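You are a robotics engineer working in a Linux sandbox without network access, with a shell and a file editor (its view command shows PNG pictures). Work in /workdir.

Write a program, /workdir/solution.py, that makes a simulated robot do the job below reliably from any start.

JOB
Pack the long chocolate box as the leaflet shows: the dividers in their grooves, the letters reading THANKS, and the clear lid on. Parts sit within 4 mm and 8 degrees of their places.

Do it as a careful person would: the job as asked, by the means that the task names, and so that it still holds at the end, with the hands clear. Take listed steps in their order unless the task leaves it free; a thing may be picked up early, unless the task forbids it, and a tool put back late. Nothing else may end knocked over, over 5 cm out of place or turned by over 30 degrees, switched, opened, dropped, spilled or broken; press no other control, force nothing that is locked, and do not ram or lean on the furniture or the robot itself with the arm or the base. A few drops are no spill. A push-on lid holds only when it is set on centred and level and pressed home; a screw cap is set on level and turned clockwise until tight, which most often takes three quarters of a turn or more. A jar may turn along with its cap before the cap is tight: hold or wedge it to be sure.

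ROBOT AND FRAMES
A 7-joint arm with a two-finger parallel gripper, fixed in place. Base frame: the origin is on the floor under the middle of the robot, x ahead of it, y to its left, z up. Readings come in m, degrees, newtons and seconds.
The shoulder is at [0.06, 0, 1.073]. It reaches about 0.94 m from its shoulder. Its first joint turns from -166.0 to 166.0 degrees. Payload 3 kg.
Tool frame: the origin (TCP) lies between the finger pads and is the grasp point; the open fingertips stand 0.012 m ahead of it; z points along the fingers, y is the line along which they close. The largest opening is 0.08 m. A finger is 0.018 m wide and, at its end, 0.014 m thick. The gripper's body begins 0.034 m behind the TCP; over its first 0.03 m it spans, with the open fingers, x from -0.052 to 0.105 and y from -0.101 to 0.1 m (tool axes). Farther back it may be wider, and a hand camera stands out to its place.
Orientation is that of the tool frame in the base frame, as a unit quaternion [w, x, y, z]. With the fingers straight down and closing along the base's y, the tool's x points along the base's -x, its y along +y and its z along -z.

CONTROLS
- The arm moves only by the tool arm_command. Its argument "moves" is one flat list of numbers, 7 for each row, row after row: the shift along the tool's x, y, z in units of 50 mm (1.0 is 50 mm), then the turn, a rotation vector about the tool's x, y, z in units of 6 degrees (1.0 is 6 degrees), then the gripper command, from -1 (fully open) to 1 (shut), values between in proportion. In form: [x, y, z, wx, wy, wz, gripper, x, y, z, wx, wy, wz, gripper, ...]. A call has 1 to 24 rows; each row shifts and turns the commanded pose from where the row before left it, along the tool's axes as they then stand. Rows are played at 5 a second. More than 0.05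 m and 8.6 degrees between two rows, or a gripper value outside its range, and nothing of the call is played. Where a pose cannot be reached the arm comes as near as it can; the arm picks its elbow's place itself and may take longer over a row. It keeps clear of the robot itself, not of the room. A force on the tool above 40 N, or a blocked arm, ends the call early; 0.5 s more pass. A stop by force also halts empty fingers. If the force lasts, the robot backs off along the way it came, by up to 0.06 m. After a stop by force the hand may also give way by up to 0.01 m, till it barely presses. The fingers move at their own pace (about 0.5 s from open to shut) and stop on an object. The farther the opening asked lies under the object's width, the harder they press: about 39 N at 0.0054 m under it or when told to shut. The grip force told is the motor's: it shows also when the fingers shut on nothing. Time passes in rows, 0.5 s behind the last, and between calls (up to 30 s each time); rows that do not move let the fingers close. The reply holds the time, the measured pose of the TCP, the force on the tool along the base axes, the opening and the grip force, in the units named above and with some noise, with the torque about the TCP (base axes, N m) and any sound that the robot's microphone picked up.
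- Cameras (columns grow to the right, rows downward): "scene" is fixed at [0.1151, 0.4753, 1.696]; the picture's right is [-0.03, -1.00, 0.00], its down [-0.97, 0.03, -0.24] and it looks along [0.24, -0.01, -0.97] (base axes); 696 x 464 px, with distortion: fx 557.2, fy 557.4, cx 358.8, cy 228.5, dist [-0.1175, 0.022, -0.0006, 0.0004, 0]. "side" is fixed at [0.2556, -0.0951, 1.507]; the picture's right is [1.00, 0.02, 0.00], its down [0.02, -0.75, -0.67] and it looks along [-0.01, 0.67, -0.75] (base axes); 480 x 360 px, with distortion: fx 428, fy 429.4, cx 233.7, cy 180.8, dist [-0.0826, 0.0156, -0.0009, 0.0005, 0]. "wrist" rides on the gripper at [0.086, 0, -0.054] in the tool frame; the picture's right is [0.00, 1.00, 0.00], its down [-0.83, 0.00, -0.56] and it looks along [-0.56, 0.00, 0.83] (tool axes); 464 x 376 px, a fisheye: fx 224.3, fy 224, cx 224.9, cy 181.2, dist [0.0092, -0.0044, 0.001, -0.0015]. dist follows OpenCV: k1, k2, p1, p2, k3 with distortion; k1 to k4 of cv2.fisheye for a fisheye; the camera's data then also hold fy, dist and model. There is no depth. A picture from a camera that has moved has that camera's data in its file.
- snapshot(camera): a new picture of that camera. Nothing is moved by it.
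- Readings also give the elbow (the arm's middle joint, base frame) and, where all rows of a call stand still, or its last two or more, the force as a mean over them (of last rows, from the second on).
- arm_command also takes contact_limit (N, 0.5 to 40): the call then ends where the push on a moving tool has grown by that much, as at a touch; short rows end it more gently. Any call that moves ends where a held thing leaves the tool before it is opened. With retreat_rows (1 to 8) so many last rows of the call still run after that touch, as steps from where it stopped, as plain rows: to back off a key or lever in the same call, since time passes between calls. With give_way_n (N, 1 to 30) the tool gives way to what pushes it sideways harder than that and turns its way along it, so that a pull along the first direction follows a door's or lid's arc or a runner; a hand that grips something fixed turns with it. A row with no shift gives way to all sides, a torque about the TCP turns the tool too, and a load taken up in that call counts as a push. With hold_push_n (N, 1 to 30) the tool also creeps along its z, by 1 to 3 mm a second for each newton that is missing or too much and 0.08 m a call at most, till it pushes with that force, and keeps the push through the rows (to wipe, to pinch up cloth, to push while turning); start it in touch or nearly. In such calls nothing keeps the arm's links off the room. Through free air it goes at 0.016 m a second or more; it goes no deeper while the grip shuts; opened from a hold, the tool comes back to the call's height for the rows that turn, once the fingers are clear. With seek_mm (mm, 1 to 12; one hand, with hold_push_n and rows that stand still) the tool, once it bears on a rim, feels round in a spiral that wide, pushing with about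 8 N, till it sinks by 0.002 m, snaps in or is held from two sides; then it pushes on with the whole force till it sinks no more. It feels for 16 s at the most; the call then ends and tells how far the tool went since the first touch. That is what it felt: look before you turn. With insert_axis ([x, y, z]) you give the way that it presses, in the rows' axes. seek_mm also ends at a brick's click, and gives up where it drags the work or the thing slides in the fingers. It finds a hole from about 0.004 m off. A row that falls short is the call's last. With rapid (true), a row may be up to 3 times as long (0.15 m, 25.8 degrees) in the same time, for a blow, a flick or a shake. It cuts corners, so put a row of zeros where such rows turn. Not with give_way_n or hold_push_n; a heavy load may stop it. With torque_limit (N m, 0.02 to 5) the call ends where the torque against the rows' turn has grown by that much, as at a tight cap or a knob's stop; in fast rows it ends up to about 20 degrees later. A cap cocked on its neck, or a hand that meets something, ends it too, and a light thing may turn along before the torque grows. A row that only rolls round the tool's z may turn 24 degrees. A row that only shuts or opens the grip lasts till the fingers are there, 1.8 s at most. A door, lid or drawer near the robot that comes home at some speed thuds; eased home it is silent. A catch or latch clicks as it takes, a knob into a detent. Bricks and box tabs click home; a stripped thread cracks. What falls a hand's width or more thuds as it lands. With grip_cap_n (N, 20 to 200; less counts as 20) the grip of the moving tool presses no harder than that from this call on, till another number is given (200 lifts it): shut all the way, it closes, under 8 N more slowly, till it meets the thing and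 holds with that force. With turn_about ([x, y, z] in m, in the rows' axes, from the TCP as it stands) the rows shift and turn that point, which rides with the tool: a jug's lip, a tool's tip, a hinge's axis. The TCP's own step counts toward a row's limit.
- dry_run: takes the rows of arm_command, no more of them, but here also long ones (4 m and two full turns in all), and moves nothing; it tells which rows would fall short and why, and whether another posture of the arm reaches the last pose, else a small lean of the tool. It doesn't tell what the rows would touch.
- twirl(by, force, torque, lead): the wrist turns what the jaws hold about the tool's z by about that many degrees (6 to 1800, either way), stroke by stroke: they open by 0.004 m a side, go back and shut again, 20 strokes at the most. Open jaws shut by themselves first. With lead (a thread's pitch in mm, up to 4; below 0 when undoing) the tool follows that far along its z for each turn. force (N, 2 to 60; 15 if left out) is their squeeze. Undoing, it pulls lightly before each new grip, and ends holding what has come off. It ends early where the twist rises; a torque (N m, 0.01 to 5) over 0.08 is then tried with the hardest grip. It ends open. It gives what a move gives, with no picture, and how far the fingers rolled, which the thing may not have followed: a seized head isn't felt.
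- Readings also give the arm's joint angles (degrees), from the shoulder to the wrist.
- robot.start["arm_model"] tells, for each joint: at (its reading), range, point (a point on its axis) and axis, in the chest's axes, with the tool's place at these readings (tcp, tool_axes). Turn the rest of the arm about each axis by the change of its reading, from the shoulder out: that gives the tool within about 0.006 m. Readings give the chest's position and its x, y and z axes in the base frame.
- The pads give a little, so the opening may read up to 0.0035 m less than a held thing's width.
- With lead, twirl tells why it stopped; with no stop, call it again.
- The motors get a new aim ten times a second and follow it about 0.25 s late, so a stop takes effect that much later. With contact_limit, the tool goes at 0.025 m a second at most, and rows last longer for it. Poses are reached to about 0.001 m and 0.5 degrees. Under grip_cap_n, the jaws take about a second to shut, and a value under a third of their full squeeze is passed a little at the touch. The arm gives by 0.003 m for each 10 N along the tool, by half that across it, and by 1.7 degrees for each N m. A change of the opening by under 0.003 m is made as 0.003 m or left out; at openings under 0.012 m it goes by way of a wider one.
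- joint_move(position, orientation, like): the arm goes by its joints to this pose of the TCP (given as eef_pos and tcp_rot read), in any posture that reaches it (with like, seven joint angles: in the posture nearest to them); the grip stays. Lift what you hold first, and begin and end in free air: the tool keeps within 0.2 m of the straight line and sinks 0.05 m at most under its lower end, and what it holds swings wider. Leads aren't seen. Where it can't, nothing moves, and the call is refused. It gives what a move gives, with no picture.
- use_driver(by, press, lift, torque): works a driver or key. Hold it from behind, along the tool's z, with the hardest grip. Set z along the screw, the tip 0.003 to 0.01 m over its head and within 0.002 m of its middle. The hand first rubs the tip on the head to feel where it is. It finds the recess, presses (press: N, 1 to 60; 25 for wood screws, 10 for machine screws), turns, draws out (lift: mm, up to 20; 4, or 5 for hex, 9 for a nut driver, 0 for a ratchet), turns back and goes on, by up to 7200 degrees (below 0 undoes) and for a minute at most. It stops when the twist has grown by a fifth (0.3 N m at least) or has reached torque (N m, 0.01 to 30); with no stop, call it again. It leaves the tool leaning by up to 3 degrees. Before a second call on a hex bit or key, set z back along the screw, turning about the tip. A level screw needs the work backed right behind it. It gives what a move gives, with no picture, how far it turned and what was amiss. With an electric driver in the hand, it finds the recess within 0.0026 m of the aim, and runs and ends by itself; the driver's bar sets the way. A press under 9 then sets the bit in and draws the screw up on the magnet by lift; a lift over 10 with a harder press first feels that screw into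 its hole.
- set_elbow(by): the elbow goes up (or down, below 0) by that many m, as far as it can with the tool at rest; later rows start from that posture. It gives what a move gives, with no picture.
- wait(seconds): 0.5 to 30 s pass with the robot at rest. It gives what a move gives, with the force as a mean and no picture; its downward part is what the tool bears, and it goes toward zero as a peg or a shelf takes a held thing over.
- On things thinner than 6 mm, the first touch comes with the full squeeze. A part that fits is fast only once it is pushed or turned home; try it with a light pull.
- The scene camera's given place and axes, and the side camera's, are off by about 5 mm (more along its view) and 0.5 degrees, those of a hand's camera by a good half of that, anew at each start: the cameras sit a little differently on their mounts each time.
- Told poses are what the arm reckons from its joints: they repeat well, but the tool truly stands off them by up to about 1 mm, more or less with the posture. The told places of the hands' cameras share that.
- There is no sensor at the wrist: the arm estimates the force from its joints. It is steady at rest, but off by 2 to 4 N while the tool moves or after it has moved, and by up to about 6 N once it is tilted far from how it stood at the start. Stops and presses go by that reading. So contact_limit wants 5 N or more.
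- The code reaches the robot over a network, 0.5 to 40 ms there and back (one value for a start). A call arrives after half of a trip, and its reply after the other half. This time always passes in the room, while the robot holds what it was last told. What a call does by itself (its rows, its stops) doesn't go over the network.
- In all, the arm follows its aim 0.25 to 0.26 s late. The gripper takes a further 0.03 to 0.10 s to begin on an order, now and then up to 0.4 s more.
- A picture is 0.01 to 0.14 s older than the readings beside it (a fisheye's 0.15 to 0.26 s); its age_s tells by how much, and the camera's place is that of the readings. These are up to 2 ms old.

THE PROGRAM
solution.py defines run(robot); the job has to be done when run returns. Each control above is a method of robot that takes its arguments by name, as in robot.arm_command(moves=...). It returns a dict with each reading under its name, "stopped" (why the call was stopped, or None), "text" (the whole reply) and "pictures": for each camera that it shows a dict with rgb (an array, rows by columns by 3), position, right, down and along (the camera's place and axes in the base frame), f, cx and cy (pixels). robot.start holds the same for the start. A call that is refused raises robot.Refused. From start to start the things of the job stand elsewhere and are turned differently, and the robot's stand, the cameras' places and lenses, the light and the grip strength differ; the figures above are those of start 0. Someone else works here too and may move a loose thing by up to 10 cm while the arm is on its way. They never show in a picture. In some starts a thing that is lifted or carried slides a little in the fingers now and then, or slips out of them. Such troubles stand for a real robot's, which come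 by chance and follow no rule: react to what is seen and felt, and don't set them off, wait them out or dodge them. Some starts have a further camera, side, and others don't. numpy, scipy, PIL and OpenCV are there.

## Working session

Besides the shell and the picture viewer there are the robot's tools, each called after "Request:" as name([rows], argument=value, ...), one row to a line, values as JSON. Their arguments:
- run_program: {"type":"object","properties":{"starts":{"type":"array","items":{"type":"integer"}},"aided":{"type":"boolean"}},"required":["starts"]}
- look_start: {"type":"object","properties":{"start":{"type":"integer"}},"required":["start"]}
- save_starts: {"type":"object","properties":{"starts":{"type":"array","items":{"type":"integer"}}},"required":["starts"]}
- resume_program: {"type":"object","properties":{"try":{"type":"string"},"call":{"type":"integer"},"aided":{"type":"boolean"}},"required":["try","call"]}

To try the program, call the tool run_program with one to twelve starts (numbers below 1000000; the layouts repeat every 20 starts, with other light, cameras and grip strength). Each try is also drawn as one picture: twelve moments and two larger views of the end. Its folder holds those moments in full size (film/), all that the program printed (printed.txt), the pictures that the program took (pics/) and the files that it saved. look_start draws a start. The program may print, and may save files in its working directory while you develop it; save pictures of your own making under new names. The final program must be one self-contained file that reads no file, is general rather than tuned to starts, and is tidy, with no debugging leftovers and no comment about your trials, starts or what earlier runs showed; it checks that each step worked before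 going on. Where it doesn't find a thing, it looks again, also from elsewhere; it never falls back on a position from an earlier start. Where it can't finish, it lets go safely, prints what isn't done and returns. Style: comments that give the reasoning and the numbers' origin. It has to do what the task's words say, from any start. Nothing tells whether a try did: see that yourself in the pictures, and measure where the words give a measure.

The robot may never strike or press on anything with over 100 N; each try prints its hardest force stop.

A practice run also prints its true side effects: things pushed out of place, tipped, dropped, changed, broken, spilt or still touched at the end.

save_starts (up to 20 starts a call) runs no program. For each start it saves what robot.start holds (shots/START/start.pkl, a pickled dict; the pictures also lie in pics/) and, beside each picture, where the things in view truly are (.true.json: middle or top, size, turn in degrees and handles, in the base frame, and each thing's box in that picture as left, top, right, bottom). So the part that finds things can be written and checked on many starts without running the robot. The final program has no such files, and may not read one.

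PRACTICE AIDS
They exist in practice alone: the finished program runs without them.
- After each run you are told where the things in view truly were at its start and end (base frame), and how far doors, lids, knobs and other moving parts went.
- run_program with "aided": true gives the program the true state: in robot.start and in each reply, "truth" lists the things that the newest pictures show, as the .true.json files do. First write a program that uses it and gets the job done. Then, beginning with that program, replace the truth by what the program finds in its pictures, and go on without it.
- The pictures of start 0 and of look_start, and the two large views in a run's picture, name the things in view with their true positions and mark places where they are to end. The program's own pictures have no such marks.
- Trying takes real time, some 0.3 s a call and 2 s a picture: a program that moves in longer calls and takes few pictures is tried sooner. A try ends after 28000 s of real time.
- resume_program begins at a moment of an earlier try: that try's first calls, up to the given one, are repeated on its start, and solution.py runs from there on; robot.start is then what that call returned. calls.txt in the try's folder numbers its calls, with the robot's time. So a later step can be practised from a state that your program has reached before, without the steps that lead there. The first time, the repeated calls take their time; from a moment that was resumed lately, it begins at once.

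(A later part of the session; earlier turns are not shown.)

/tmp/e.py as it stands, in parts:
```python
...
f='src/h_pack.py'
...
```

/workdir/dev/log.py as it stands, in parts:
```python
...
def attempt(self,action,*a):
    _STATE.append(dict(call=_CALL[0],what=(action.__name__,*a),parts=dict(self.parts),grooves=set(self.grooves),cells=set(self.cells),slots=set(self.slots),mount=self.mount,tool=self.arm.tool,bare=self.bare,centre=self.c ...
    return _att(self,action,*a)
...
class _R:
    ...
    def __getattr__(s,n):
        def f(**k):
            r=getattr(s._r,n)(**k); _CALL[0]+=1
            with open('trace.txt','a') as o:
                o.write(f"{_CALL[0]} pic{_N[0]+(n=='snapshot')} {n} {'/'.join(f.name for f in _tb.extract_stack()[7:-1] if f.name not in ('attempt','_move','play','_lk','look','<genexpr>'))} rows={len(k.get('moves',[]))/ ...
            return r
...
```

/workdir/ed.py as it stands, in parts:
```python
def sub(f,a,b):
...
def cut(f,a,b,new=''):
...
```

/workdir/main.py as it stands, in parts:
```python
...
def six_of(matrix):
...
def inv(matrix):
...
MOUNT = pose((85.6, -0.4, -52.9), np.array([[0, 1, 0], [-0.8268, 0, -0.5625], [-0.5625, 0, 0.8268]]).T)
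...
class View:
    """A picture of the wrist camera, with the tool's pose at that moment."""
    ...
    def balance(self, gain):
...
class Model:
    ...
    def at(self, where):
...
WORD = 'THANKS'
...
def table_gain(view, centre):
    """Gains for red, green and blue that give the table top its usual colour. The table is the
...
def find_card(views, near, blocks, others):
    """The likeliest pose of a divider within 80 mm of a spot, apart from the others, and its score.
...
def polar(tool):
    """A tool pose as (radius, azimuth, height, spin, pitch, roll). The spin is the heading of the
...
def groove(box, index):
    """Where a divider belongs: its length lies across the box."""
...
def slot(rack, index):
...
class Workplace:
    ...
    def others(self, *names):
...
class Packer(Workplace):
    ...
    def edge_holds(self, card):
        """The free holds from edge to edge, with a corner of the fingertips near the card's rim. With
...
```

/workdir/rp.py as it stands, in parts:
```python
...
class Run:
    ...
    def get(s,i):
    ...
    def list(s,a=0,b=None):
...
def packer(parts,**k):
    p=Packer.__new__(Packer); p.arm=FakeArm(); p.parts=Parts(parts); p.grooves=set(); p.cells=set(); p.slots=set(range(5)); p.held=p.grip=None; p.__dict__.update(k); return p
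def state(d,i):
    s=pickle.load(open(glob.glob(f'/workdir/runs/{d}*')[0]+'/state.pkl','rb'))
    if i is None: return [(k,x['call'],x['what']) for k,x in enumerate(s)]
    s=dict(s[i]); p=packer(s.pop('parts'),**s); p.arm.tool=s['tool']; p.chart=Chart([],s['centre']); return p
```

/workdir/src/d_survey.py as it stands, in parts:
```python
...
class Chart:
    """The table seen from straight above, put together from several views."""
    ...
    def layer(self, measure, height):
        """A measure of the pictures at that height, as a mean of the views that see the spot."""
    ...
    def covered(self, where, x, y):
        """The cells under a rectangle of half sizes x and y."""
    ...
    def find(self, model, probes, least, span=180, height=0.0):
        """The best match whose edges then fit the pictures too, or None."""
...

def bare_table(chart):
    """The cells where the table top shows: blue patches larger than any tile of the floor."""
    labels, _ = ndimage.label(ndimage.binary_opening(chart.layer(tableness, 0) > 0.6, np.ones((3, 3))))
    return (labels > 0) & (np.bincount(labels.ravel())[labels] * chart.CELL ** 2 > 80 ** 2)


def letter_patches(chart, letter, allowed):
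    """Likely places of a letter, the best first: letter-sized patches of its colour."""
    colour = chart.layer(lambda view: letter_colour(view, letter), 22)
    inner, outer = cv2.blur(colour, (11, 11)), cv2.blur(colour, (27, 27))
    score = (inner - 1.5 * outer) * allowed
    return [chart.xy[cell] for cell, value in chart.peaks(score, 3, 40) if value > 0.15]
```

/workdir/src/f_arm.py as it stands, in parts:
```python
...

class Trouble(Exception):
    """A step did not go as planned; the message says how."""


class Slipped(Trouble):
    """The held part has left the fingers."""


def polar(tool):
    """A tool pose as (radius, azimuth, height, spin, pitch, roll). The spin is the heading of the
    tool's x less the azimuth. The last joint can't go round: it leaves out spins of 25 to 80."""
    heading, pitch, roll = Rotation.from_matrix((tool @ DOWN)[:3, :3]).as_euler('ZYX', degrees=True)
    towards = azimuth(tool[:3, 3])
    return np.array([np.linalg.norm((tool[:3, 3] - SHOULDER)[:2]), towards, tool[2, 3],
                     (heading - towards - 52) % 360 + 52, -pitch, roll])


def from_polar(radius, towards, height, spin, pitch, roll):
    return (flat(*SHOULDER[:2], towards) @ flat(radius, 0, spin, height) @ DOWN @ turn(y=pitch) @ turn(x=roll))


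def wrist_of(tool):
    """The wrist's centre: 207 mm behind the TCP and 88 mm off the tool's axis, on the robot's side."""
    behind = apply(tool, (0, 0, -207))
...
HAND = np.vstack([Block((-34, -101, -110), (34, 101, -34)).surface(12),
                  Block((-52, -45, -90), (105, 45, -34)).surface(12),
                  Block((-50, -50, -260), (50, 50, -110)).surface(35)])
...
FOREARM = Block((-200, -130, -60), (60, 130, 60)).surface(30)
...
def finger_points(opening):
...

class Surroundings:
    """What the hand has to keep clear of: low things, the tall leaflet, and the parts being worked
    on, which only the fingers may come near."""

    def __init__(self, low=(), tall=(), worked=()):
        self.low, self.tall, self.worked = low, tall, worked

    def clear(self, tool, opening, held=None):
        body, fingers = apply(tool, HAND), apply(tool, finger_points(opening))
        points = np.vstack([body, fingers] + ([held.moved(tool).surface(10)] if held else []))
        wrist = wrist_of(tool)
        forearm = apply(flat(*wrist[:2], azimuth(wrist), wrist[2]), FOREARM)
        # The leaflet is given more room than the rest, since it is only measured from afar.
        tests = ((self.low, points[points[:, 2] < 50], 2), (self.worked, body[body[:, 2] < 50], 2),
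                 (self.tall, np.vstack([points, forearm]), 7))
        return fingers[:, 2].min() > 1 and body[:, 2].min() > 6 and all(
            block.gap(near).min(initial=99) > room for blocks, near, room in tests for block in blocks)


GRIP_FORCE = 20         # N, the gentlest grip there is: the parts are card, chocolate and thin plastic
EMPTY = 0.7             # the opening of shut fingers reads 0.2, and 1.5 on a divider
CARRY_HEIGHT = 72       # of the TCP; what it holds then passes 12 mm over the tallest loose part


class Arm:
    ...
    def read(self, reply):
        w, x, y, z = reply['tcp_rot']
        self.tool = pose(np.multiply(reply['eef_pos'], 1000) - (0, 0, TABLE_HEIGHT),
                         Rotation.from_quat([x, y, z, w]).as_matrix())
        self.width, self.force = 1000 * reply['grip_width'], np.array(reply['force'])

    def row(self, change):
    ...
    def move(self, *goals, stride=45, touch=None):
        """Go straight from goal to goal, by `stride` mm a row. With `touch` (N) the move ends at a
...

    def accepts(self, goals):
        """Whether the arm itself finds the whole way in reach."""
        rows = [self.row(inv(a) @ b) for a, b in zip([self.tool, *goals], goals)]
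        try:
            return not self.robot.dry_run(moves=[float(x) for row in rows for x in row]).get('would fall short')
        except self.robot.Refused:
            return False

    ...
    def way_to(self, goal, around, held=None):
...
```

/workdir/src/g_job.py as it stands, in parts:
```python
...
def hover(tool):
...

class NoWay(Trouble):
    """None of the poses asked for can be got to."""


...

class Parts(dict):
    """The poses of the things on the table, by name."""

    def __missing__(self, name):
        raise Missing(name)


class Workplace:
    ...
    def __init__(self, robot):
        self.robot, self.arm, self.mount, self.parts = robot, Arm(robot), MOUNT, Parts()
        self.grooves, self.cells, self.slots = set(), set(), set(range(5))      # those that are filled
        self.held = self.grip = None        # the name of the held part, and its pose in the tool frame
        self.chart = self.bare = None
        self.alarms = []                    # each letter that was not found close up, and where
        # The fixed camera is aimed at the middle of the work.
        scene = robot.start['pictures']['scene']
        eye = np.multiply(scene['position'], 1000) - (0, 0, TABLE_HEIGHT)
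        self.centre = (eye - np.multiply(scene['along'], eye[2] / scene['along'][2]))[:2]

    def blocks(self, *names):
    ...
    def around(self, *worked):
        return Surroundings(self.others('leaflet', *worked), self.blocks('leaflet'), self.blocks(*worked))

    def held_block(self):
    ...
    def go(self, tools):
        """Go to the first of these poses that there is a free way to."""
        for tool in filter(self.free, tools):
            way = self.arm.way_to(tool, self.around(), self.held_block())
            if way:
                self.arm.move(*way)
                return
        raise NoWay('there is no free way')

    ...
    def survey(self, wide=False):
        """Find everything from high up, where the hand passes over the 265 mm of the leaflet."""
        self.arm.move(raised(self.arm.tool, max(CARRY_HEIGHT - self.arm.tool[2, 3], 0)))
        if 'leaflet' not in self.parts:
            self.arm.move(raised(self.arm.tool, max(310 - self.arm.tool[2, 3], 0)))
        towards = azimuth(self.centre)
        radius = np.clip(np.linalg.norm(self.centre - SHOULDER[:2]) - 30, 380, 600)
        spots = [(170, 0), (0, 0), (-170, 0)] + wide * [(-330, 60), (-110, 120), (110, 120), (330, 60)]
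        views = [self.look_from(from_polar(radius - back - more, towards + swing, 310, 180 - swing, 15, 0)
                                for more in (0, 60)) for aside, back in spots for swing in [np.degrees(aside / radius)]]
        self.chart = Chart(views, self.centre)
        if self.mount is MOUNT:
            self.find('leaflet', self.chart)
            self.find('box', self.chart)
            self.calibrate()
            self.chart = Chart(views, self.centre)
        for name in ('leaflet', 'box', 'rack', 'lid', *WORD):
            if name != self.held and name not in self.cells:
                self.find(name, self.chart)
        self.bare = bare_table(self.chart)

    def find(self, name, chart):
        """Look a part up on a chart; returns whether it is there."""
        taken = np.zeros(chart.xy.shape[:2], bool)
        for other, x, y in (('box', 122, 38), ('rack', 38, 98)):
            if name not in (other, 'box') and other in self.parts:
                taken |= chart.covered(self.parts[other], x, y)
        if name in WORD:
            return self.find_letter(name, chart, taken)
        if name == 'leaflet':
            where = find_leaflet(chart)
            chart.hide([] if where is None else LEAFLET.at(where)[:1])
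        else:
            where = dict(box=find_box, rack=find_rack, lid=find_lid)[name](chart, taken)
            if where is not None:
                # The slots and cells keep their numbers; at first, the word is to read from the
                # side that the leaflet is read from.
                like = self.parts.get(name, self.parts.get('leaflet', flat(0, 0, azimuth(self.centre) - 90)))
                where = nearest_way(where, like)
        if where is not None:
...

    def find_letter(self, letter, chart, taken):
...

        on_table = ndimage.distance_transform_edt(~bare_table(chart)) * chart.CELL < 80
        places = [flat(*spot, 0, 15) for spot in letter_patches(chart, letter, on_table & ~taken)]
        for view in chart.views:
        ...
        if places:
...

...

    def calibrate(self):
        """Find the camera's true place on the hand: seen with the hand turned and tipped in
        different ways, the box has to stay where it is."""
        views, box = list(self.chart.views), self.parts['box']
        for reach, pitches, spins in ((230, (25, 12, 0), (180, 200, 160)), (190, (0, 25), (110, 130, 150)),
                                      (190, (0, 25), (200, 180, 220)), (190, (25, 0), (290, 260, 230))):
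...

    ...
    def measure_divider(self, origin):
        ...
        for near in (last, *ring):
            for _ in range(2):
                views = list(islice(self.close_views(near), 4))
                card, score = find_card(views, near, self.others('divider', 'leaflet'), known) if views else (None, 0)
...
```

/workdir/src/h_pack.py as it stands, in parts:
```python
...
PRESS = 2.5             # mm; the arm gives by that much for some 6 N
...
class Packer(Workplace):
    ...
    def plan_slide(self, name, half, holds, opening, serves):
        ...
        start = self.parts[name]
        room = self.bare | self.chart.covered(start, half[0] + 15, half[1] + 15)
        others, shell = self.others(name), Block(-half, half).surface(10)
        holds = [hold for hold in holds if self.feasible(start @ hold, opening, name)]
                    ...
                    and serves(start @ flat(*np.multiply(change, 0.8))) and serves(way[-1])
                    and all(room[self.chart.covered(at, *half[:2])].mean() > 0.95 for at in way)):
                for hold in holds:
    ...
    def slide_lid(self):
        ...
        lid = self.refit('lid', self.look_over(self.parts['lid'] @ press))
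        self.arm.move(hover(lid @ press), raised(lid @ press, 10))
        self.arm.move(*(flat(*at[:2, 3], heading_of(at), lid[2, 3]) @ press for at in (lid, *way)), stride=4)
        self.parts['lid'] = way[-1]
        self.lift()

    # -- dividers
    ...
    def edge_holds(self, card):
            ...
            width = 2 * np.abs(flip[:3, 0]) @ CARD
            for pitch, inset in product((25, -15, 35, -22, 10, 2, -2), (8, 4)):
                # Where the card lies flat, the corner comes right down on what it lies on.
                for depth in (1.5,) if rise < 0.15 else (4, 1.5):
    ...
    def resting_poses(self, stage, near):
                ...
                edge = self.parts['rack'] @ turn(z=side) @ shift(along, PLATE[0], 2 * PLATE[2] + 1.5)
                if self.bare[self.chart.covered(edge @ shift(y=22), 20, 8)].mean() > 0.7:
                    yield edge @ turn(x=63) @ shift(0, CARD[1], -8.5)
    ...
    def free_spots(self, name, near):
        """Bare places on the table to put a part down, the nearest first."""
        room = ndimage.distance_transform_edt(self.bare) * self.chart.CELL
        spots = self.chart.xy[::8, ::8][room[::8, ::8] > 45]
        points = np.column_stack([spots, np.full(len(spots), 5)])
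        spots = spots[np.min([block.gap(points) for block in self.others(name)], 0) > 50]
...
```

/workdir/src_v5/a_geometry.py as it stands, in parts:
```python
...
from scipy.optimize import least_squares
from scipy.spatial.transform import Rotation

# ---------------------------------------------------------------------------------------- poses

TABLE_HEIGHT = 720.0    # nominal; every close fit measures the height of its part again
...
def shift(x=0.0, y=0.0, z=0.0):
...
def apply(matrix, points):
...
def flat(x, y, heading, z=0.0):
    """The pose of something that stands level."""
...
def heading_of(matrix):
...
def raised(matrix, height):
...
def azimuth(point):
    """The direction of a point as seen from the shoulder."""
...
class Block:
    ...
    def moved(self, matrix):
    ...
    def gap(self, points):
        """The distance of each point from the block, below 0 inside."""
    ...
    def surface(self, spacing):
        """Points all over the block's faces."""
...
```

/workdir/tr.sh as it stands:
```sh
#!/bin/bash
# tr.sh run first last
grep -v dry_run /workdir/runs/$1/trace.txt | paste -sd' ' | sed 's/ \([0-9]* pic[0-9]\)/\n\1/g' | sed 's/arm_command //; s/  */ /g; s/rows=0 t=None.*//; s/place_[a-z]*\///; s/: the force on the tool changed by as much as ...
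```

View /workdir/v/a.png

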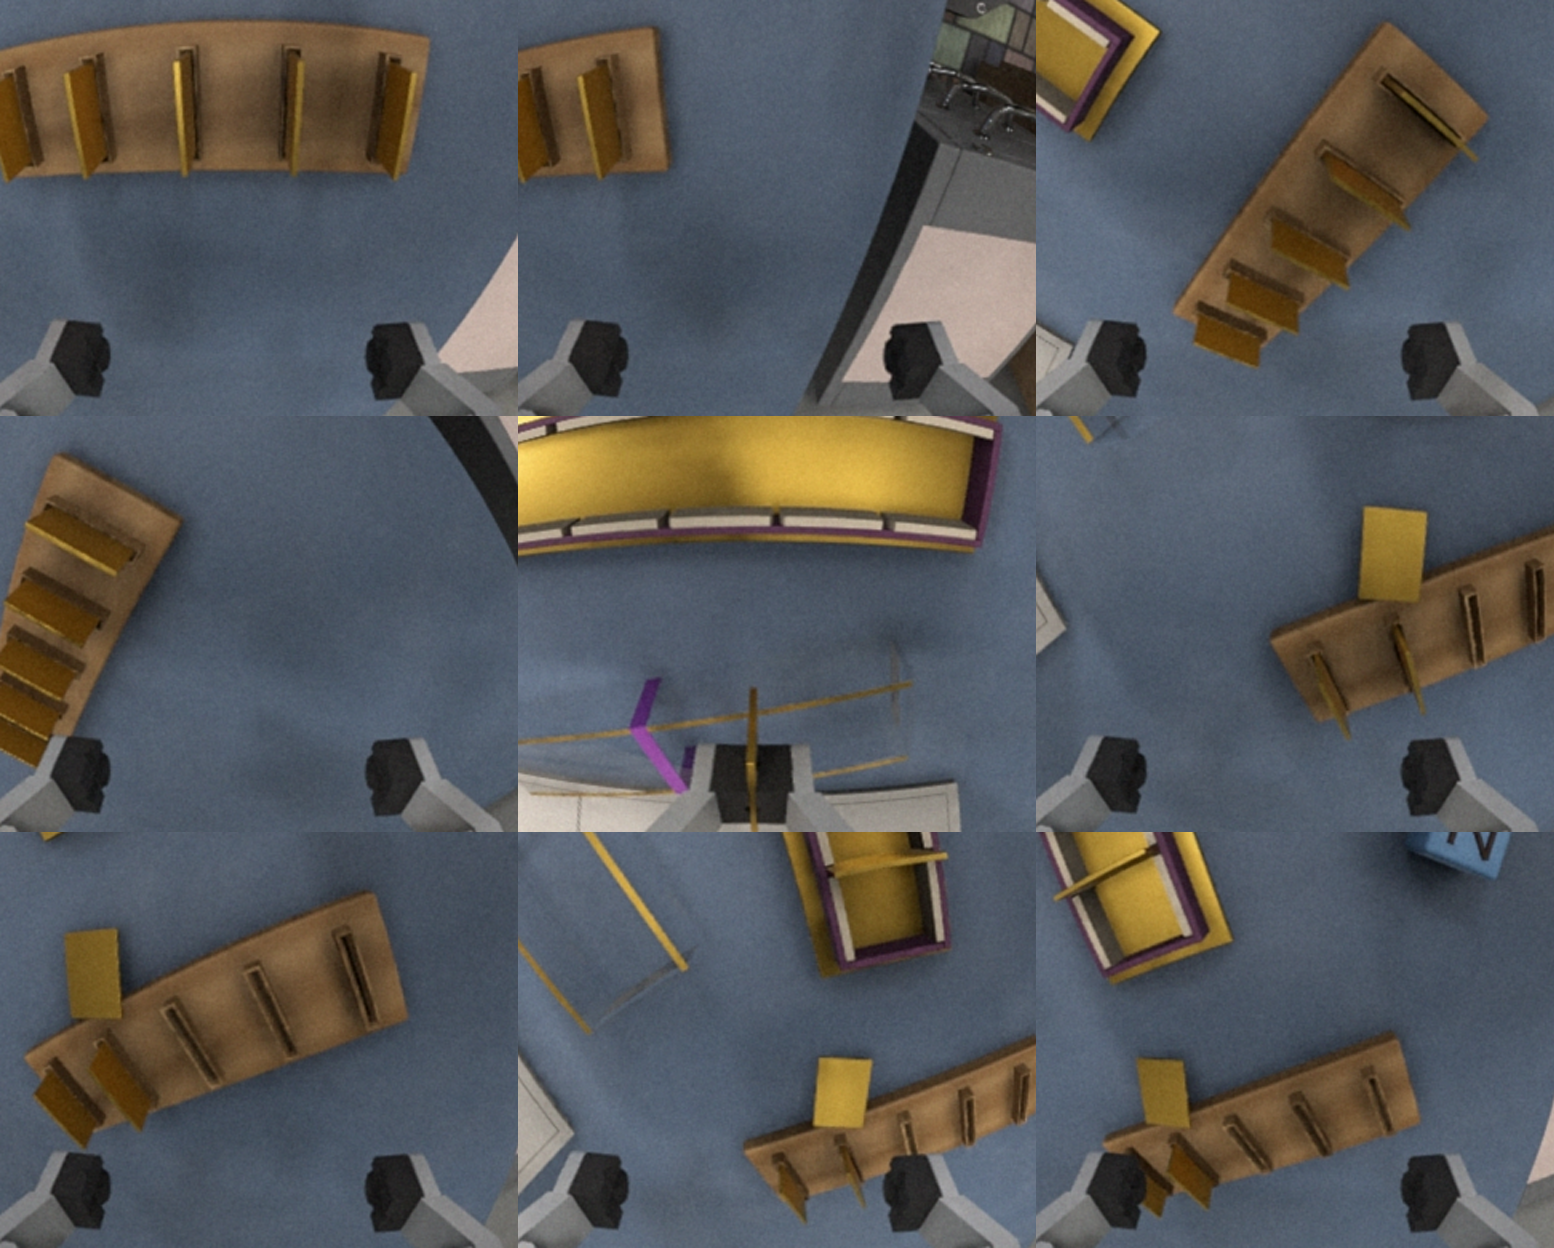

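```bash
cd /workdir && cat > t146.py <<'E'
from rp import *
r=Run('031_start146')
def V(ns,mount):
    out=[]
    for n in ns:
        v=View(r.P[n],80,mount,1); v.balance(table_gain(v,v.tool[:2,3])); out.append(v)
    return out
p=state('031_start146',1); p.slots={1,2,3,4} if polar(slot(p.parts['rack'],0))[0]<polar(slot(p.parts['rack'],4))[0] else {0,1,2,3}
src=({0,1,2,3,4}-p.slots).pop()
near=np.array([437.5,368.8,13.]); known=[slot(p.parts['rack'],i) for i in p.slots]
for ns in ((9,10,11,12),(13,14,15,16),(69,70,71,72)):
    card,score=find_card(V(ns,p.mount),near,p.others('divider','leaflet'),known)
    print(ns,score,six_of(inv(slot(p.parts['rack'],src))@card).round(1))
p=state('031_start146',3); p.slots.remove(min(p.slots,key=lambda i:polar(slot(p.parts['rack'],i))[0]))
near=np.array([531.5,325,13.]); known=[slot(p.parts['rack'],i) for i in p.slots]+[groove(p.parts['box'],i) for i in p.grooves]
card,score=find_card(V((85,86,87,88),p.mount),near,p.others('divider','leaflet'),known)
print(score,(inv(p.parts['rack'])@card).round(2)); p.parts['divider']=card
pickle.dump((card,p.slots),open('c146.pkl','wb'))
print([ (f[:3,:3].round().astype(int).tolist(),polar(card@h).round()) for f,h in p.edge_holds(card)])
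E
python t146.py
```

```text
(9, 10, 11, 12) 0.24646128337252413 [   2.7   65.3   10.3  -12.8   19.6 -171.6]
(13, 14, 15, 16) 0.2967833536923252 [ -1.9  -1.4   1.7   8.6  18.4 178.2]
(69, 70, 71, 72) 0.2677230169363041 [ -1.    1.7  -0.6  -6.1 -10.3 179. ]
0.4350057249665245 [[-0.87  0.25  0.42 45.48]
 [ 0.43 -0.    0.9  25.38]
 [ 0.23  0.97 -0.11  6.91]
 [ 0.    0.    0.    1.  ]]
[]
```

```bash
cd /workdir && cat tplan.py tcards.py dev/rec.py; ls runs/*/*.pkl | grep -v "fits\|state" | paste -sd' '
```

```text
from rp import *
import time
for d in ('025_start104','025_start106','025_start116','025_start119'):
    p=state(d,-1); p.parts.pop('divider',None)
    spot=p.free_spots('divider',p.parts['rack'][:2,3])[0]
    for card in [flat(*spot,h,1)@turn(x=90) for h in (0,60,120)]+[p.parts['rack']@shift(0,18,11)@turn(x=90),p.parts['box']@shift(0,0,19)@turn(z=90)@turn(x=90),p.parts['box']@shift(0,0,5)@turn(x=90),p.parts['rack']@shift(44,0,1)@turn(z=90)@turn(x=90)]:
        t=time.time(); out=[]
        for k in range(3):
            for stage in range(3):
                r=p.plan_by_edges(card,stage)
                if r: break
            if not r: out.append(None); break
            out.append((stage,polar(card@r[0])[4].round(),polar(r[1]@r[0])[4].round())); card=raised(r[1],-5*(stage==2))
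            if stage==0: out.append(p.plan_by_faces(card) is not None); break
        print(d,[tuple(map(float,o)) if isinstance(o,tuple) else o for o in out],round(time.time()-t,1))
from rp import *
from multiprocessing import Pool
import sys
C=pickle.load(open('cardset.pkl','rb'))
def one(i):
    e=C[i]; V=[]
    for pic,m in e['views']:
        v=View(pic,80,m,1); v.balance(table_gain(v,v.tool[:2,3])); V.append(v)
    p=packer(e['parts'],slots=e['slots'])
    card,score=find_card(V,e['near'],p.others('divider','leaflet'),e['known'])
    lean=abs(np.degrees(np.arcsin(card[2,1])))
    return f"{e['tag']:8} {score:.2f} miss {(card[:3,3]-e['c']).round(1)} z {e['c'][2]:.0f} lean {lean:.0f} true {min(e['tilt'],180-e['tilt'])}"+(' <<<' if np.linalg.norm(card[:3,3]-e['c'])>2.5 or abs(lean-min(e['tilt'],180-e['tilt']))>4 else '')
if __name__=='__main__':
    cv2.setNumThreads(1)
    with Pool(os.cpu_count()) as P: print('\n'.join(P.map(one,[int(a) for a in sys.argv[1:]] or range(len(C)))))
def _truth(robot,arm,at,name='card divider'):
    T=robot.snapshot(camera='wrist')['truth']
    T=[t for t in T if t['name']==name]
    if not T: return None
    c=min(T,key=lambda t:np.hypot(*(np.array(t['centre'][:2])*1e3-at[:2])))
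    return (np.array(c['centre'])*1e3-(0,0,720)).round(1),c.get('tilt'),c.get('yaw')
_md=Workplace.measure_divider
def md(self,o):
    c=_md(self,o); print('   card',c[:3,3].round(1),'lean',np.degrees(np.arcsin(c[2,1])).round(),'x up',np.degrees(np.arcsin(c[2,0])).round(),'pic',_N[0],'call',_CALL[0],'truth',_truth(self.robot,self.arm,c[:3,3])); return c
Workplace.measure_divider=md
for _n in ('plan_by_faces','plan_by_edges'):
    def _w(n):
        f=getattr(Packer,n)
        def g(self,card,*a):
            r=f(self,card,*a)
            if r is not None and _tb.extract_stack()[-2].name!='plan_by_edges': print('     ',n[8:],*a,polar(card@r[n=='plan_by_faces'])[2:5].round(), a and polar(r[1]@r[0])[2:5].round())
            return r
        setattr(Packer,n,g)
    _w(_n)
def _run(robot):
    p=Packer(robot); arm=p.arm; p.attempt(p.survey)
    rng=np.random.default_rng(int(abs(p.parts['box'][0,3])*10))
    for k,what in enumerate(rng.permutation(['rack','box','table','table','box'])):
        p.fetch_divider(k)
        at={'table':lambda:flat(*p.free_spots('divider',p.parts['rack'][:2,3])[0],0),'rack':lambda:p.parts['rack']@shift(rng.uniform(-30,30),rng.uniform(-70,70)),'box':lambda:p.parts['box']@shift(rng.uniform(-90,90),rng.uniform(-25,25))}[what]()[:2,3]
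        p.go(flat(*at,azimuth(at)+s,75)@DOWN@turn(x=rng.choice([-8,8])) for s in rng.uniform(120,330,8))
        d=rng.normal(size=2)*8; arm.opening=14
        arm.play([arm.row(shift(*d))]*2+[arm.row(np.eye(4))]*2); arm.origin=arm.tool
        print(k,what); p.recover(Slipped('x'))
        if not p.attempt(p.place_divider,k): print('GAVE UP'); return
        print('  done',_CALL[0])
runs/003_start0/tour.pkl runs/005_start0/tour.pkl runs/012_start4/e.pkl runs/015_start3/reach.pkl runs/024_start104/drops.pkl runs/024_start106/drops.pkl runs/024_start116/drops.pkl runs/024_start119/drops.pkl runs/029_start104/ldrops.pkl runs/029_start106/ldrops.pkl runs/029_start116/ldrops.pkl runs/029_start119/ldrops.pkl runs/031_start144/lid.pkl runs/031_start149/lid.pkl runs/031_start156/lid.pkl
```

```bash
cd /workdir && head -8 runs/031_start156/printed.txt; ./tr.sh 031_start156 24 130 | cut -c1-200 | grep -v "^[0-9]* pic[0-9]* snapshot" | head -64
```

```text
Trouble: the divider did not go in.
Trouble: the divider did not go in.
DROP T [([-137.0, -45.0, 10.0], 180)] 215
Trouble: forced.
DROP H [([38.0, 8.0, 40.0], 1)] 326
Trouble: forced.
DROP A [([-295.0, -106.0, 14.0], 90)] 405
Trouble: forced.
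24 pic7 fetch_divider/set_opening rows=2 t=39.1 p=[0.4062, -0.233, 0.8219] f=[-0.1, 0.9, -2.3] w=0.013 
26 pic7 fetch_divider/lo/go rows=9 t=41.5 p=[0.4978, 0.0536, 0.7943] f=[-1.5, -0.9, -0.6] w=0.013 miss [-0. 0.5 0.7 0.1 0. 0.2]
28 pic8 fetch_divider/pick rows=4 t=42.9 p=[0.4578, 0.0231, 0.7774] f=[-1.1, 0.2, 1.2] w=0.013 miss [ 0.5 -0.6 -0.1 0.3 -0.1 -0.2]
29 pic8 fetch_divider/pick rows=6 t=44.6 p=[0.4574, 0.0239, 0.7539] f=[-1.4, 0.3, 0.4] w=0.013 miss [ 0.4 0.3 -0.6 0.3 -0. -0.3]
30 pic8 fetch_divider/pick/take/set_opening rows=2 t=46.5 p=[0.4574, 0.0241, 0.7534] f=[-0.2, -0.9, -0.6] w=0.0014 
31 pic8 fetch_divider/lift rows=4 t=47.8 p=[0.4575, 0.0242, 0.7949] f=[-1.1, 0.8, -1.9] w=0.0014 miss [-0.1 0. 0.1 0. 0. 0. ]
33 pic8 _insert/insert/lo/go rows=16 t=51.6 p=[0.4859, -0.2425, 0.7939] f=[-0.8, 1.3, -1.8] w=0.0014 miss [ 0.7 -0.5 1.1 -0.1 0.2 0.1]
36 pic9 _insert/insert rows=4 t=53.1 p=[0.4544, -0.2091, 0.7784] f=[0.1, 0.5, -0.1] w=0.0014 miss [ 0.3 -0.1 0.4 0. -0.1 0.1]
37 pic9 _insert/insert rows=2 t=54.1 p=[0.4543, -0.2089, 0.7707] f=[-0.7, 0.3, 0.7] w=0.0014 miss [ 0.6 -0.1 0.2 0. -0.1 0.1]
39 pic10 _insert/insert rows=24 t=59.5 p=[0.456, -0.2105, 0.7544] f=[0.6, 0.7, -1.8] w=0.0014 
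40 pic10 _insert/insert rows=4 t=60.9 p=[0.4554, -0.2098, 0.749] f=[-0.3, 0.3, 0.3] w=0.0014 miss [-0.6 0.3 -0.2 -0.2 0.1 0.2]
41 pic10 _insert/insert/release/set_opening rows=2 t=62.0 p=[0.4554, -0.2098, 0.749] f=[-0.4, 0.3, 0.2] w=0.0137 
42 pic10 _insert/insert/release/lift rows=5 t=63.5 p=[0.4553, -0.2095, 0.7948] f=[-1.0, -1.4, -0.7] w=0.0137 miss [0.3 0.1 0.2 0. 0. 0. ]
44 pic10 shows/lo/go rows=3 t=64.7 p=[0.4652, -0.2701, 0.7946] f=[-0.2, 0.7, -0.6] w=0.0137 miss [-0.4 -0.1 0.4 0. -0. -0. ]
46 pic11 fetch_divider/set_opening rows=2 t=65.8 p=[0.4651, -0.2699, 0.7946] f=[-0.1, 0.7, -0.5] w=0.0137 
48 pic11 fetch_divider/lo/go rows=13 t=69.0 p=[0.5201, 0.0239, 0.7947] f=[0.5, 0.1, -1.0] w=0.0137 miss [-0.4 -0.4 0.3 -0.1 -0. 0. ]
50 pic12 fetch_divider/pick rows=4 t=70.4 p=[0.4778, -0.0051, 0.7773] f=[-0.6, 0.0, -0.1] w=0.0137 miss [ 0.4 -0.1 0.1 -0.1 -0. -0.1]
51 pic12 fetch_divider/pick rows=6 t=72.1 p=[0.4781, -0.0048, 0.7536] f=[-1.3, 0.4, 0.3] w=0.0137 miss [-0. -0.1 -0.2 -0.1 -0. -0.1]
52 pic12 fetch_divider/pick/take/set_opening rows=2 t=73.9 p=[0.478, -0.0047, 0.7535] f=[-1.3, 0.4, 0.3] w=0.0014 
53 pic12 fetch_divider/lift rows=4 t=75.2 p=[0.4783, -0.0042, 0.795] f=[-0.8, -0.5, -1.8] w=0.0014 miss [-0.5 0.2 0. 0. 0. 0. ]
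55 pic12 _insert/insert/lo/go rows=16 t=79.0 p=[0.4638, -0.2706, 0.7953] f=[-0.4, 0.8, -3.3] w=0.0014 miss [-0.2 -0.6 -0.3 0.2 -0.1 0.2]
58 pic13 _insert/insert rows=4 t=80.5 p=[0.4273, -0.2315, 0.7795] f=[-0.9, 0.4, -1.7] w=0.0014 miss [-0.5 -0.1 -0.5 0. -0. -0.1]
59 pic13 _insert/insert rows=2 t=81.4 p=[0.4271, -0.2303, 0.7711] f=[-0.5, 0.3, -0.3] w=0.0014 miss [ 0.5 0.6 -0.3 0. -0. -0.1]
61 pic14 _insert/insert rows=24 t=86.9 p=[0.4258, -0.23, 0.7538] f=[-1.6, 0.8, 1.5] w=0.0014 
62 pic14 _insert/insert rows=4 t=88.2 p=[0.4263, -0.2308, 0.7481] f=[-0.1, 0.8, 0.4] w=0.0014 miss [ 0.5 -0.4 -0.2 0.1 0.2 -0.1]
63 pic14 _insert/insert/release/set_opening rows=2 t=89.3 p=[0.4263, -0.2308, 0.7481] f=[-0.1, 0.8, 0.5] w=0.0137 
64 pic14 _insert/insert/release/lift rows=5 t=90.8 p=[0.4256, -0.2306, 0.795] f=[-0.8, 1.2, -2.3] w=0.0137 miss [ 0.6 -0.4 0. 0. 0. 0. ]
66 pic14 shows/lo/go rows=3 t=92.0 p=[0.4347, -0.2916, 0.7952] f=[-0.3, 1.4, -1.3] w=0.0137 miss [-0.6 -0.2 -0.2 0. -0. 0. ]
68 pic15 fetch_divider/set_opening rows=2 t=93.1 p=[0.4347, -0.2914, 0.7952] f=[-0.4, 1.3, -1.3] w=0.0137 
70 pic15 fetch_divider/lo/go rows=13 t=96.2 p=[0.5402, -0.0042, 0.7951] f=[-1.6, 0.4, -0.1] w=0.0137 miss [-0.8 0.2 -0.1 0.3 0.2 0.1]
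72 pic16 fetch_divider/pick rows=4 t=97.7 p=[0.4985, -0.0332, 0.7779] f=[-0.2, 0.6, 0.2] w=0.0137 miss [ 0.5 0.1 -0.3 -0.1 -0. -0. ]
73 pic16 fetch_divider/pick rows=6 t=99.4 p=[0.4988, -0.0331, 0.7532] f=[0.7, 0.5, 0.8] w=0.0137 miss [ 0.2 -0. 0.4 -0.1 -0. -0. ]
74 pic16 fetch_divider/pick/take/set_opening rows=2 t=101.2 p=[0.4987, -0.033, 0.7532] f=[0.5, 0.8, 0.6] w=0.0014 
75 pic16 fetch_divider/lift rows=4 t=102.5 p=[0.4984, -0.0329, 0.7953] f=[-0.7, -0.2, -2.3] w=0.0014 miss [ 0.2 0.3 -0.3 0. 0. 0. ]
77 pic16 _insert/insert/lo/go rows=16 t=106.3 p=[0.4358, -0.2903, 0.7947] f=[0.0, 2.0, -0.4] w=0.0014 miss [-0. 0.5 0.3 0.3 0. -0.1]
80 pic17 _insert/insert rows=4 t=107.8 p=[0.4025, -0.2582, 0.7794] f=[0.1, 0.9, 0.9] w=0.0014 miss [ 0. -0.7 -0.1 -0.4 -0.1 0.1]
81 pic17 _insert/insert rows=2 t=108.8 p=[0.4034, -0.2572, 0.7717] f=[0.0, -0.9, 0.2] w=0.0014 miss [ 0.2 0.6 -0.3 -0.3 -0.2 0.2]
83 pic18 _insert/insert rows=24 t=111.7 p=[0.4025, -0.2594, 0.7648] f=[0.2, 1.4, -0.1] w=0.0014 stopped in row 12 TOUCH miss [ -0.2 -1.5 -16.2 0. 12.4 0.2]
84 pic18 _insert/insert/lift rows=4 t=113.1 p=[0.4023, -0.2587, 0.7945] f=[0.4, 0.6, -0.9] w=0.0014 miss [ 0.5 0.3 0.6 0.1 -0. -0.1]
86 pic18 regrip_divider/lower/go rows=7 t=115.1 p=[0.4162, -0.1125, 0.7944] f=[-0.9, 0.4, 0.9] w=0.0014 miss [ 1.3 -0.2 0.6 0.2 -0.2 -0.5]
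87 pic18 regrip_divider/lower rows=2 t=116.0 p=[0.4176, -0.1129, 0.7583] f=[-0.3, 0.8, 0.3] w=0.0014 miss [-0.1 0.1 0.3 0.2 -0.2 -0.3]
88 pic18 regrip_divider/lower rows=6 t=117.8 p=[0.4176, -0.1128, 0.7449] f=[-0.2, -0.1, 0.6] w=0.0014 miss [-0.1 0.2 -0.3 0.2 -0.1 0.2]
89 pic18 regrip_divider/set_opening rows=2 t=118.9 p=[0.4176, -0.1128, 0.7449] f=[0.0, 0.0, 0.7] w=0.0072 
90 pic18 regrip_divider rows=2 t=119.8 p=[0.4175, -0.1127, 0.7424] f=[-0.7, 0.4, 0.1] w=0.0072 miss [ 0.3 0.3 0.6 0.2 -0.1 0.2]
91 pic18 regrip_divider/take/set_opening rows=2 t=121.5 p=[0.4181, -0.1134, 0.7425] f=[-0.9, 0.0, -0.8] w=0.0014 
92 pic18 regrip_divider rows=3 t=122.6 p=[0.4177, -0.1136, 0.7626] f=[0.1, 0.7, -0.4] w=0.0014 miss [ 0.3 -0.4 -0.1 0. 0. 0. ]
95 pic19 _insert/insert/lo/go rows=8 t=124.8 p=[0.4349, -0.292, 0.7938] f=[-0.4, -0.1, -1.2] w=0.0014 miss [-0.6 -0.6 1.2 -0.1 0. -0.1]
98 pic20 _insert/insert rows=4 t=126.3 p=[0.4025, -0.2571, 0.7789] f=[-0.4, -0.3, -0.3] w=0.0014 miss [ 0.3 0.3 0.4 -0.1 0.1 -0. ]
99 pic20 _insert/insert rows=2 t=127.2 p=[0.4025, -0.2571, 0.7713] f=[-0.1, 0.1, 1.5] w=0.0014 miss [ 0.4 0.3 -0. -0.2 0. -0. ]
101 pic21 _insert/insert rows=24 t=132.7 p=[0.4034, -0.259, 0.7537] f=[1.0, -0.7, -0.2] w=0.0014 
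102 pic21 _insert/insert rows=4 t=134.0 p=[0.4035, -0.2588, 0.7485] f=[-0.2, 0.7, -0.2] w=0.0014 miss [-1. -0.2 -0. 0. 0.2 -0. ]
103 pic21 _insert/insert/release/set_opening rows=2 t=135.1 p=[0.4035, -0.2588, 0.7485] f=[-0.2, 0.6, 0.0] w=0.0137 
104 pic21 _insert/insert/release/lift rows=5 t=136.7 p=[0.4029, -0.2587, 0.7955] f=[-1.2, 0.6, -2.8] w=0.0137 miss [ 0.5 -0.4 -0.5 0. 0. 0. ]
106 pic21 shows/lo/go rows=3 t=137.8 p=[0.4122, -0.3195, 0.7955] f=[-0.4, 0.6, 0.1] w=0.0137 miss [-0.3 -0.4 -0. 0. -0. 0. ]
108 pic22 fetch_divider/set_opening rows=2 t=138.9 p=[0.4123, -0.3193, 0.7955] f=[-0.3, 0.5, 0.2] w=0.0137 
110 pic22 fetch_divider/lo/go rows=13 t=142.1 p=[0.5611, -0.0331, 0.7959] f=[-1.5, -0.6, -0.4] w=0.0137 miss [-0.4 -0.4 -0.9 -0.1 -0. 0.1]
112 pic23 fetch_divider/pick rows=4 t=143.5 p=[0.5196, -0.0623, 0.7778] f=[-0.3, 0.0, 0.2] w=0.0137 miss [-0.1 -0.5 0. 0.3 -0.1 0. ]
113 pic23 fetch_divider/pick rows=6 t=145.2 p=[0.5192, -0.0616, 0.7535] f=[-0.8, -0.2, 1.0] w=0.0137 miss [-0.2 0.3 0.3 0.3 -0.1 0. ]
114 pic23 fetch_divider/pick/take/set_opening rows=2 t=147.0 p=[0.5196, -0.0621, 0.7537] f=[-1.2, 0.8, 0.4] w=0.0014 
115 pic23 fetch_divider/lift rows=4 t=148.3 p=[0.5195, -0.0622, 0.7949] f=[0.5, 0.6, -1.2] w=0.0014 miss [ 0.1 -0. 0.1 0. 0. 0. ]
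117 pic23 _insert/insert/lo/go rows=13 t=151.5 p=[0.4134, -0.3197, 0.7946] f=[-0.1, 0.0, -0.3] w=0.0014 miss [-0.5 0.3 0.4 -0.1 0.3 -0.3]
120 pic24 _insert/insert rows=4 t=153.0 p=[0.376, -0.2804, 0.7802] f=[-0.8, -0.1, 0.2] w=0.0014 miss [ 0. 0.8 -0.3 0.3 -0.1 0.2]
121 pic24 _insert/insert rows=2 t=153.9 p=[0.376, -0.2803, 0.7714] f=[-0.1, 0.8, 0.7] w=0.0014 miss [ 0.3 0.8 0.4 0.3 -0.1 0.2]
123 pic25 _insert/insert rows=24 t=159.3 p=[0.3745, -0.2805, 0.7567] f=[0.7, 1.2, -1.2] w=0.0014 
```

```bash
cd /workdir && cp -r src src_v6 && python - <<'E'
from ed import *
sub('src/a_geometry.py','from scipy.spatial.transform import Rotation','from scipy.spatial import ConvexHull\nfrom scipy.spatial.transform import Rotation')
sub('src/d_survey.py','''def letter_patches(''','''class Table:
    """The table top as far as it shows: the convex outline of its bare patches."""

    def __init__(self, chart):
        """Those are the blue patches larger than any tile of the floor."""
        labels, _ = ndimage.label(ndimage.binary_opening(chart.layer(tableness, 0) > 0.6, np.ones((3, 3))))
        self.chart = chart
        self.bare = (labels > 0) & (np.bincount(labels.ravel())[labels] * chart.CELL ** 2 > 80 ** 2)
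        if not self.bare.any():
            raise Trouble('the table is not to be seen')
        self.sides = ConvexHull(chart.xy[self.bare]).equations

    def overhang(self, points):
        """How far points are beyond the edge, below 0 inside."""
        return (points[..., :2] @ self.sides[:, :2].T + self.sides[:, 2]).max(-1)

    def bare_share(self, where, x, y, also=False):
        """How much of a rectangle of half sizes x and y is bare, or among the cells given."""
        return (self.bare | also)[self.chart.covered(where, x, y)].mean()

    def open_spots(self, room):
        """Spots 20 mm apart with that much bare table all round."""
        clearing = ndimage.distance_transform_edt(self.bare) * self.chart.CELL
        return self.chart.xy[::8, ::8][clearing[::8, ::8] > room]


def letter_patches(''')
cut('src/d_survey.py','def bare_table(chart):','class Table:')
# Trouble classes move to the front
cut('src/f_arm.py','class Trouble(Exception):','def polar(tool):')
cut('src/g_job.py','class NoWay(Trouble):','class Parts(dict):')
sub('src/a_geometry.py','''# ---------------------------------------------------------------------------------------- poses
''','''
class Trouble(Exception):
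    """A step did not go as planned; the message says how."""


class Slipped(Trouble):
    """The held part has left the fingers."""


class NoWay(Trouble):
    """None of the poses asked for can be got to."""


class Missing(Trouble):
    """A part is not where it was last seen."""

    def __init__(self, name):
        super().__init__(f'the {name} is not to be seen')
        self.name = name


# ---------------------------------------------------------------------------------------- poses
''')
cut('src/f_arm.py','class Surroundings:','GRIP_FORCE = 20','''class Surroundings:
    """What the hand has to keep clear of: low things, the tall leaflet, the parts being worked on,
    which only the fingers may come near, and whatever stands beside the table."""

    def __init__(self, low, tall, worked, table):
        self.low, self.tall, self.worked, self.table = low, tall, worked, table

    def clear(self, tool, opening, held=None):
        body, fingers = apply(tool, HAND), apply(tool, finger_points(opening))
        points = np.vstack([body, fingers] + ([held.moved(tool).surface(10)] if held else []))
        # Low down, the hand juts out over the edge by no more than it takes to get a letter there.
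        if self.table and self.table.overhang(points[points[:, 2] < 160]).max(initial=0) > 115:
            return False
        wrist = wrist_of(tool)
        forearm = apply(flat(*wrist[:2], azimuth(wrist), wrist[2]), FOREARM)
        # The leaflet is given more room than the rest, since it is only measured from afar.
        tests = ((self.low, points[points[:, 2] < 50], 2), (self.worked, body[body[:, 2] < 50], 2),
                 (self.tall, np.vstack([points, forearm]), 7))
        return fingers[:, 2].min() > 1 and body[:, 2].min() > 6 and all(
            block.gap(near).min(initial=99) > room for blocks, near, room in tests for block in blocks)


''')
sub('src/f_arm.py','''        self.width, self.force = 1000 * reply['grip_width'], np.array(reply['force'])
''','''        self.width = 1000 * reply['grip_width']
        self.flipped = abs(reply['joint angles'][4]) > 110      # the forearm's roll is mostly near 0
''')
sub('src/f_arm.py','''    def accepts(self, goals):''','''    def unflip(self):
        """Near the robot a tipped hand can make the wrist flip over, and then little is in reach.
        A move by the joints turns it back, rising all the way to a pose higher than the leaflet."""
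        towards = azimuth(self.tool[:3, 3])
        goal = from_polar(350, towards, 380, 180, 0, 0)
        x, y, z, w = Rotation.from_matrix(goal[:3, :3]).as_quat()
        try:
            self.read(self.robot.joint_move(position=((goal[:3, 3] + (0, 0, TABLE_HEIGHT)) / 1000).tolist(),
                                            orientation=[w, x, y, z], like=[towards, -30, 0, 150, 0, 60, 0]))
        except self.robot.Refused as refusal:
            raise Trouble(f'the arm refused: {refusal}') from refusal
        self.origin = self.tool

    def accepts(self, goals):''')
sub('src/g_job.py','self.chart = self.bare = None','self.table = None')
sub('src/g_job.py',"self.blocks('leaflet'), self.blocks(*worked))","self.blocks('leaflet'), self.blocks(*worked), self.table)")
sub('src/g_job.py','''            way = self.arm.way_to(tool, self.around(), self.held_block())
            if way:
                self.arm.move(*way)
                return
''','''            for again in (False, True):     # the wrist may flip on the way
                if self.arm.flipped:
                    self.arm.unflip()
                way = self.arm.way_to(tool, self.around(), self.held_block())
                if not way:
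                    break
                self.arm.move(*way)
                if again or not self.arm.flipped:
                    return
''')
cut('src/g_job.py','''        self.chart = Chart(views, self.centre)
        if self.mount is MOUNT:''','    def find(self, name, chart):','''        if self.mount is MOUNT:
            self.calibrate(views)
        chart = Chart(views, self.centre)
        self.find('leaflet', chart)
        self.table = Table(chart)
        for name in ('box', 'rack', 'lid', *WORD):
            if name != self.held and name not in self.cells:
                self.find(name, chart)

''')
sub('src/g_job.py','''    def calibrate(self):''','''    def calibrate(self, views):''')
sub('src/g_job.py','''        views, box = list(self.chart.views), self.parts['box']
''','''        chart = Chart(views, self.centre)
        self.find('leaflet', chart)
        self.find('box', chart)
        self.table, box, views = Table(chart), self.parts['box'], list(views)
''')
sub('src/g_job.py','''        on_table = ndimage.distance_transform_edt(~bare_table(chart)) * chart.CELL < 80
''','''        on_table = self.table.overhang(chart.xy) < 15
''')
sub('src/g_job.py','''            for _ in range(2):
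                views = list(islice''','''            for _ in range(3):
                views = list(islice''')
sub('src/h_pack.py','''        room = self.bare | self.chart.covered(start, half[0] + 15, half[1] + 15)
''','''        vacated = self.table.chart.covered(start, half[0] + 15, half[1] + 15)
''')
sub('src/h_pack.py','all(room[self.chart.covered(at, *half[:2])].mean() > 0.95 for at in way)','all(self.table.bare_share(at, *half[:2], vacated) > 0.95 for at in way)')
sub('src/h_pack.py','self.bare[self.chart.covered(edge @ shift(y=22), 20, 8)].mean() > 0.7','self.table.bare_share(edge @ shift(y=22), 20, 8) > 0.7')
sub('src/h_pack.py','''        room = ndimage.distance_transform_edt(self.bare) * self.chart.CELL
        spots = self.chart.xy[::8, ::8][room[::8, ::8] > 45]
''','''        spots = self.table.open_spots(45)
''')
sub('src/h_pack.py','''        self.arm.move(hover(lid @ press), raised(lid @ press, 10))
        self.arm.move(*(flat(*at[:2, 3], heading_of(at), lid[2, 3]) @ press for at in (lid, *way)), stride=4)
''','''        self.arm.move(hover(lid @ press), raised(lid @ press, 10))
        self.arm.move(raised(lid @ press, PRESS + 2), stride=3)
        self.arm.move(lid @ press, stride=0.6)          # the lid is hard, so it is met slowly
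        self.arm.move(*(flat(*at[:2, 3], heading_of(at), lid[2, 3]) @ press for at in way), stride=4)
''')
sub('src/h_pack.py','''            for pitch, inset in product((25, -15, 35, -22, 10, 2, -2), (8, 4)):
''','''            pitches = (25, -15, 35, -22, 10, 2, -2)
            for pitch, inset in (*product(pitches, (8, 4)), *product(pitches, (15, 22))):
''')
sub('dev/log.py','bare=self.bare,','bare=self.table and self.table.bare,')
sub('dev/log.py',"w={r.get('grip_width')} ","w={r.get('grip_width')} J5={(r.get('joint angles') or [0]*7)[4:6]} ")
sub('rp.py',"p.chart=Chart([],s['centre']); return p","p.table=table_of(s['bare'],s['centre']); return p")
open('rp.py','a').write('''def table_of(bare,centre):
    if bare is None: return None
    t=Table.__new__(Table); t.chart=Chart([],centre); t.bare=bare; t.sides=ConvexHull(t.chart.xy[bare]).equations; return t
''')
sub('rp.py',"p.held=p.grip=None;","p.held=p.grip=p.table=None;")
E
grep -n "self.chart\|self.bare\|\.force" src/*.py; python build.py; sed -i 's/^print(\[ (f.*/print(len(list(p.edge_holds(card))),[p.plan_by_edges(card,s) is not None for s in range(3)], p.table.sides.shape)/' t146.py; time python t146.py
```

```text
src/d_survey.py:149:        self.chart = chart
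src/d_survey.py:150:        self.bare = (labels > 0) & (np.bincount(labels.ravel())[labels] * chart.CELL ** 2 > 80 ** 2)
src/d_survey.py:151:        if not self.bare.any():
src/d_survey.py:153:        self.sides = ConvexHull(chart.xy[self.bare]).equations
src/d_survey.py:161:        return (self.bare | also)[self.chart.covered(where, x, y)].mean()
src/d_survey.py:165:        clearing = ndimage.distance_transform_edt(self.bare) * self.chart.CELL
src/d_survey.py:166:        return self.chart.xy[::8, ::8][clearing[::8, ::8] > room]
(9, 10, 11, 12) 0.24646128337252413 [   2.7   65.3   10.3  -12.8   19.6 -171.6]
(13, 14, 15, 16) 0.2967833536923252 [ -1.9  -1.4   1.7   8.6  18.4 178.2]
(69, 70, 71, 72) 0.2677230169363041 [ -1.    1.7  -0.6  -6.1 -10.3 179. ]
0.4350057249665245 [[-0.87  0.25  0.42 45.48]
 [ 0.43 -0.    0.9  25.38]
 [ 0.23  0.97 -0.11  6.91]
 [ 0.    0.    0.    1.  ]]
2 [False, False, True] (15, 3)
real	0m54.810s
user	0m56.092s
sys	0m2.442s
```

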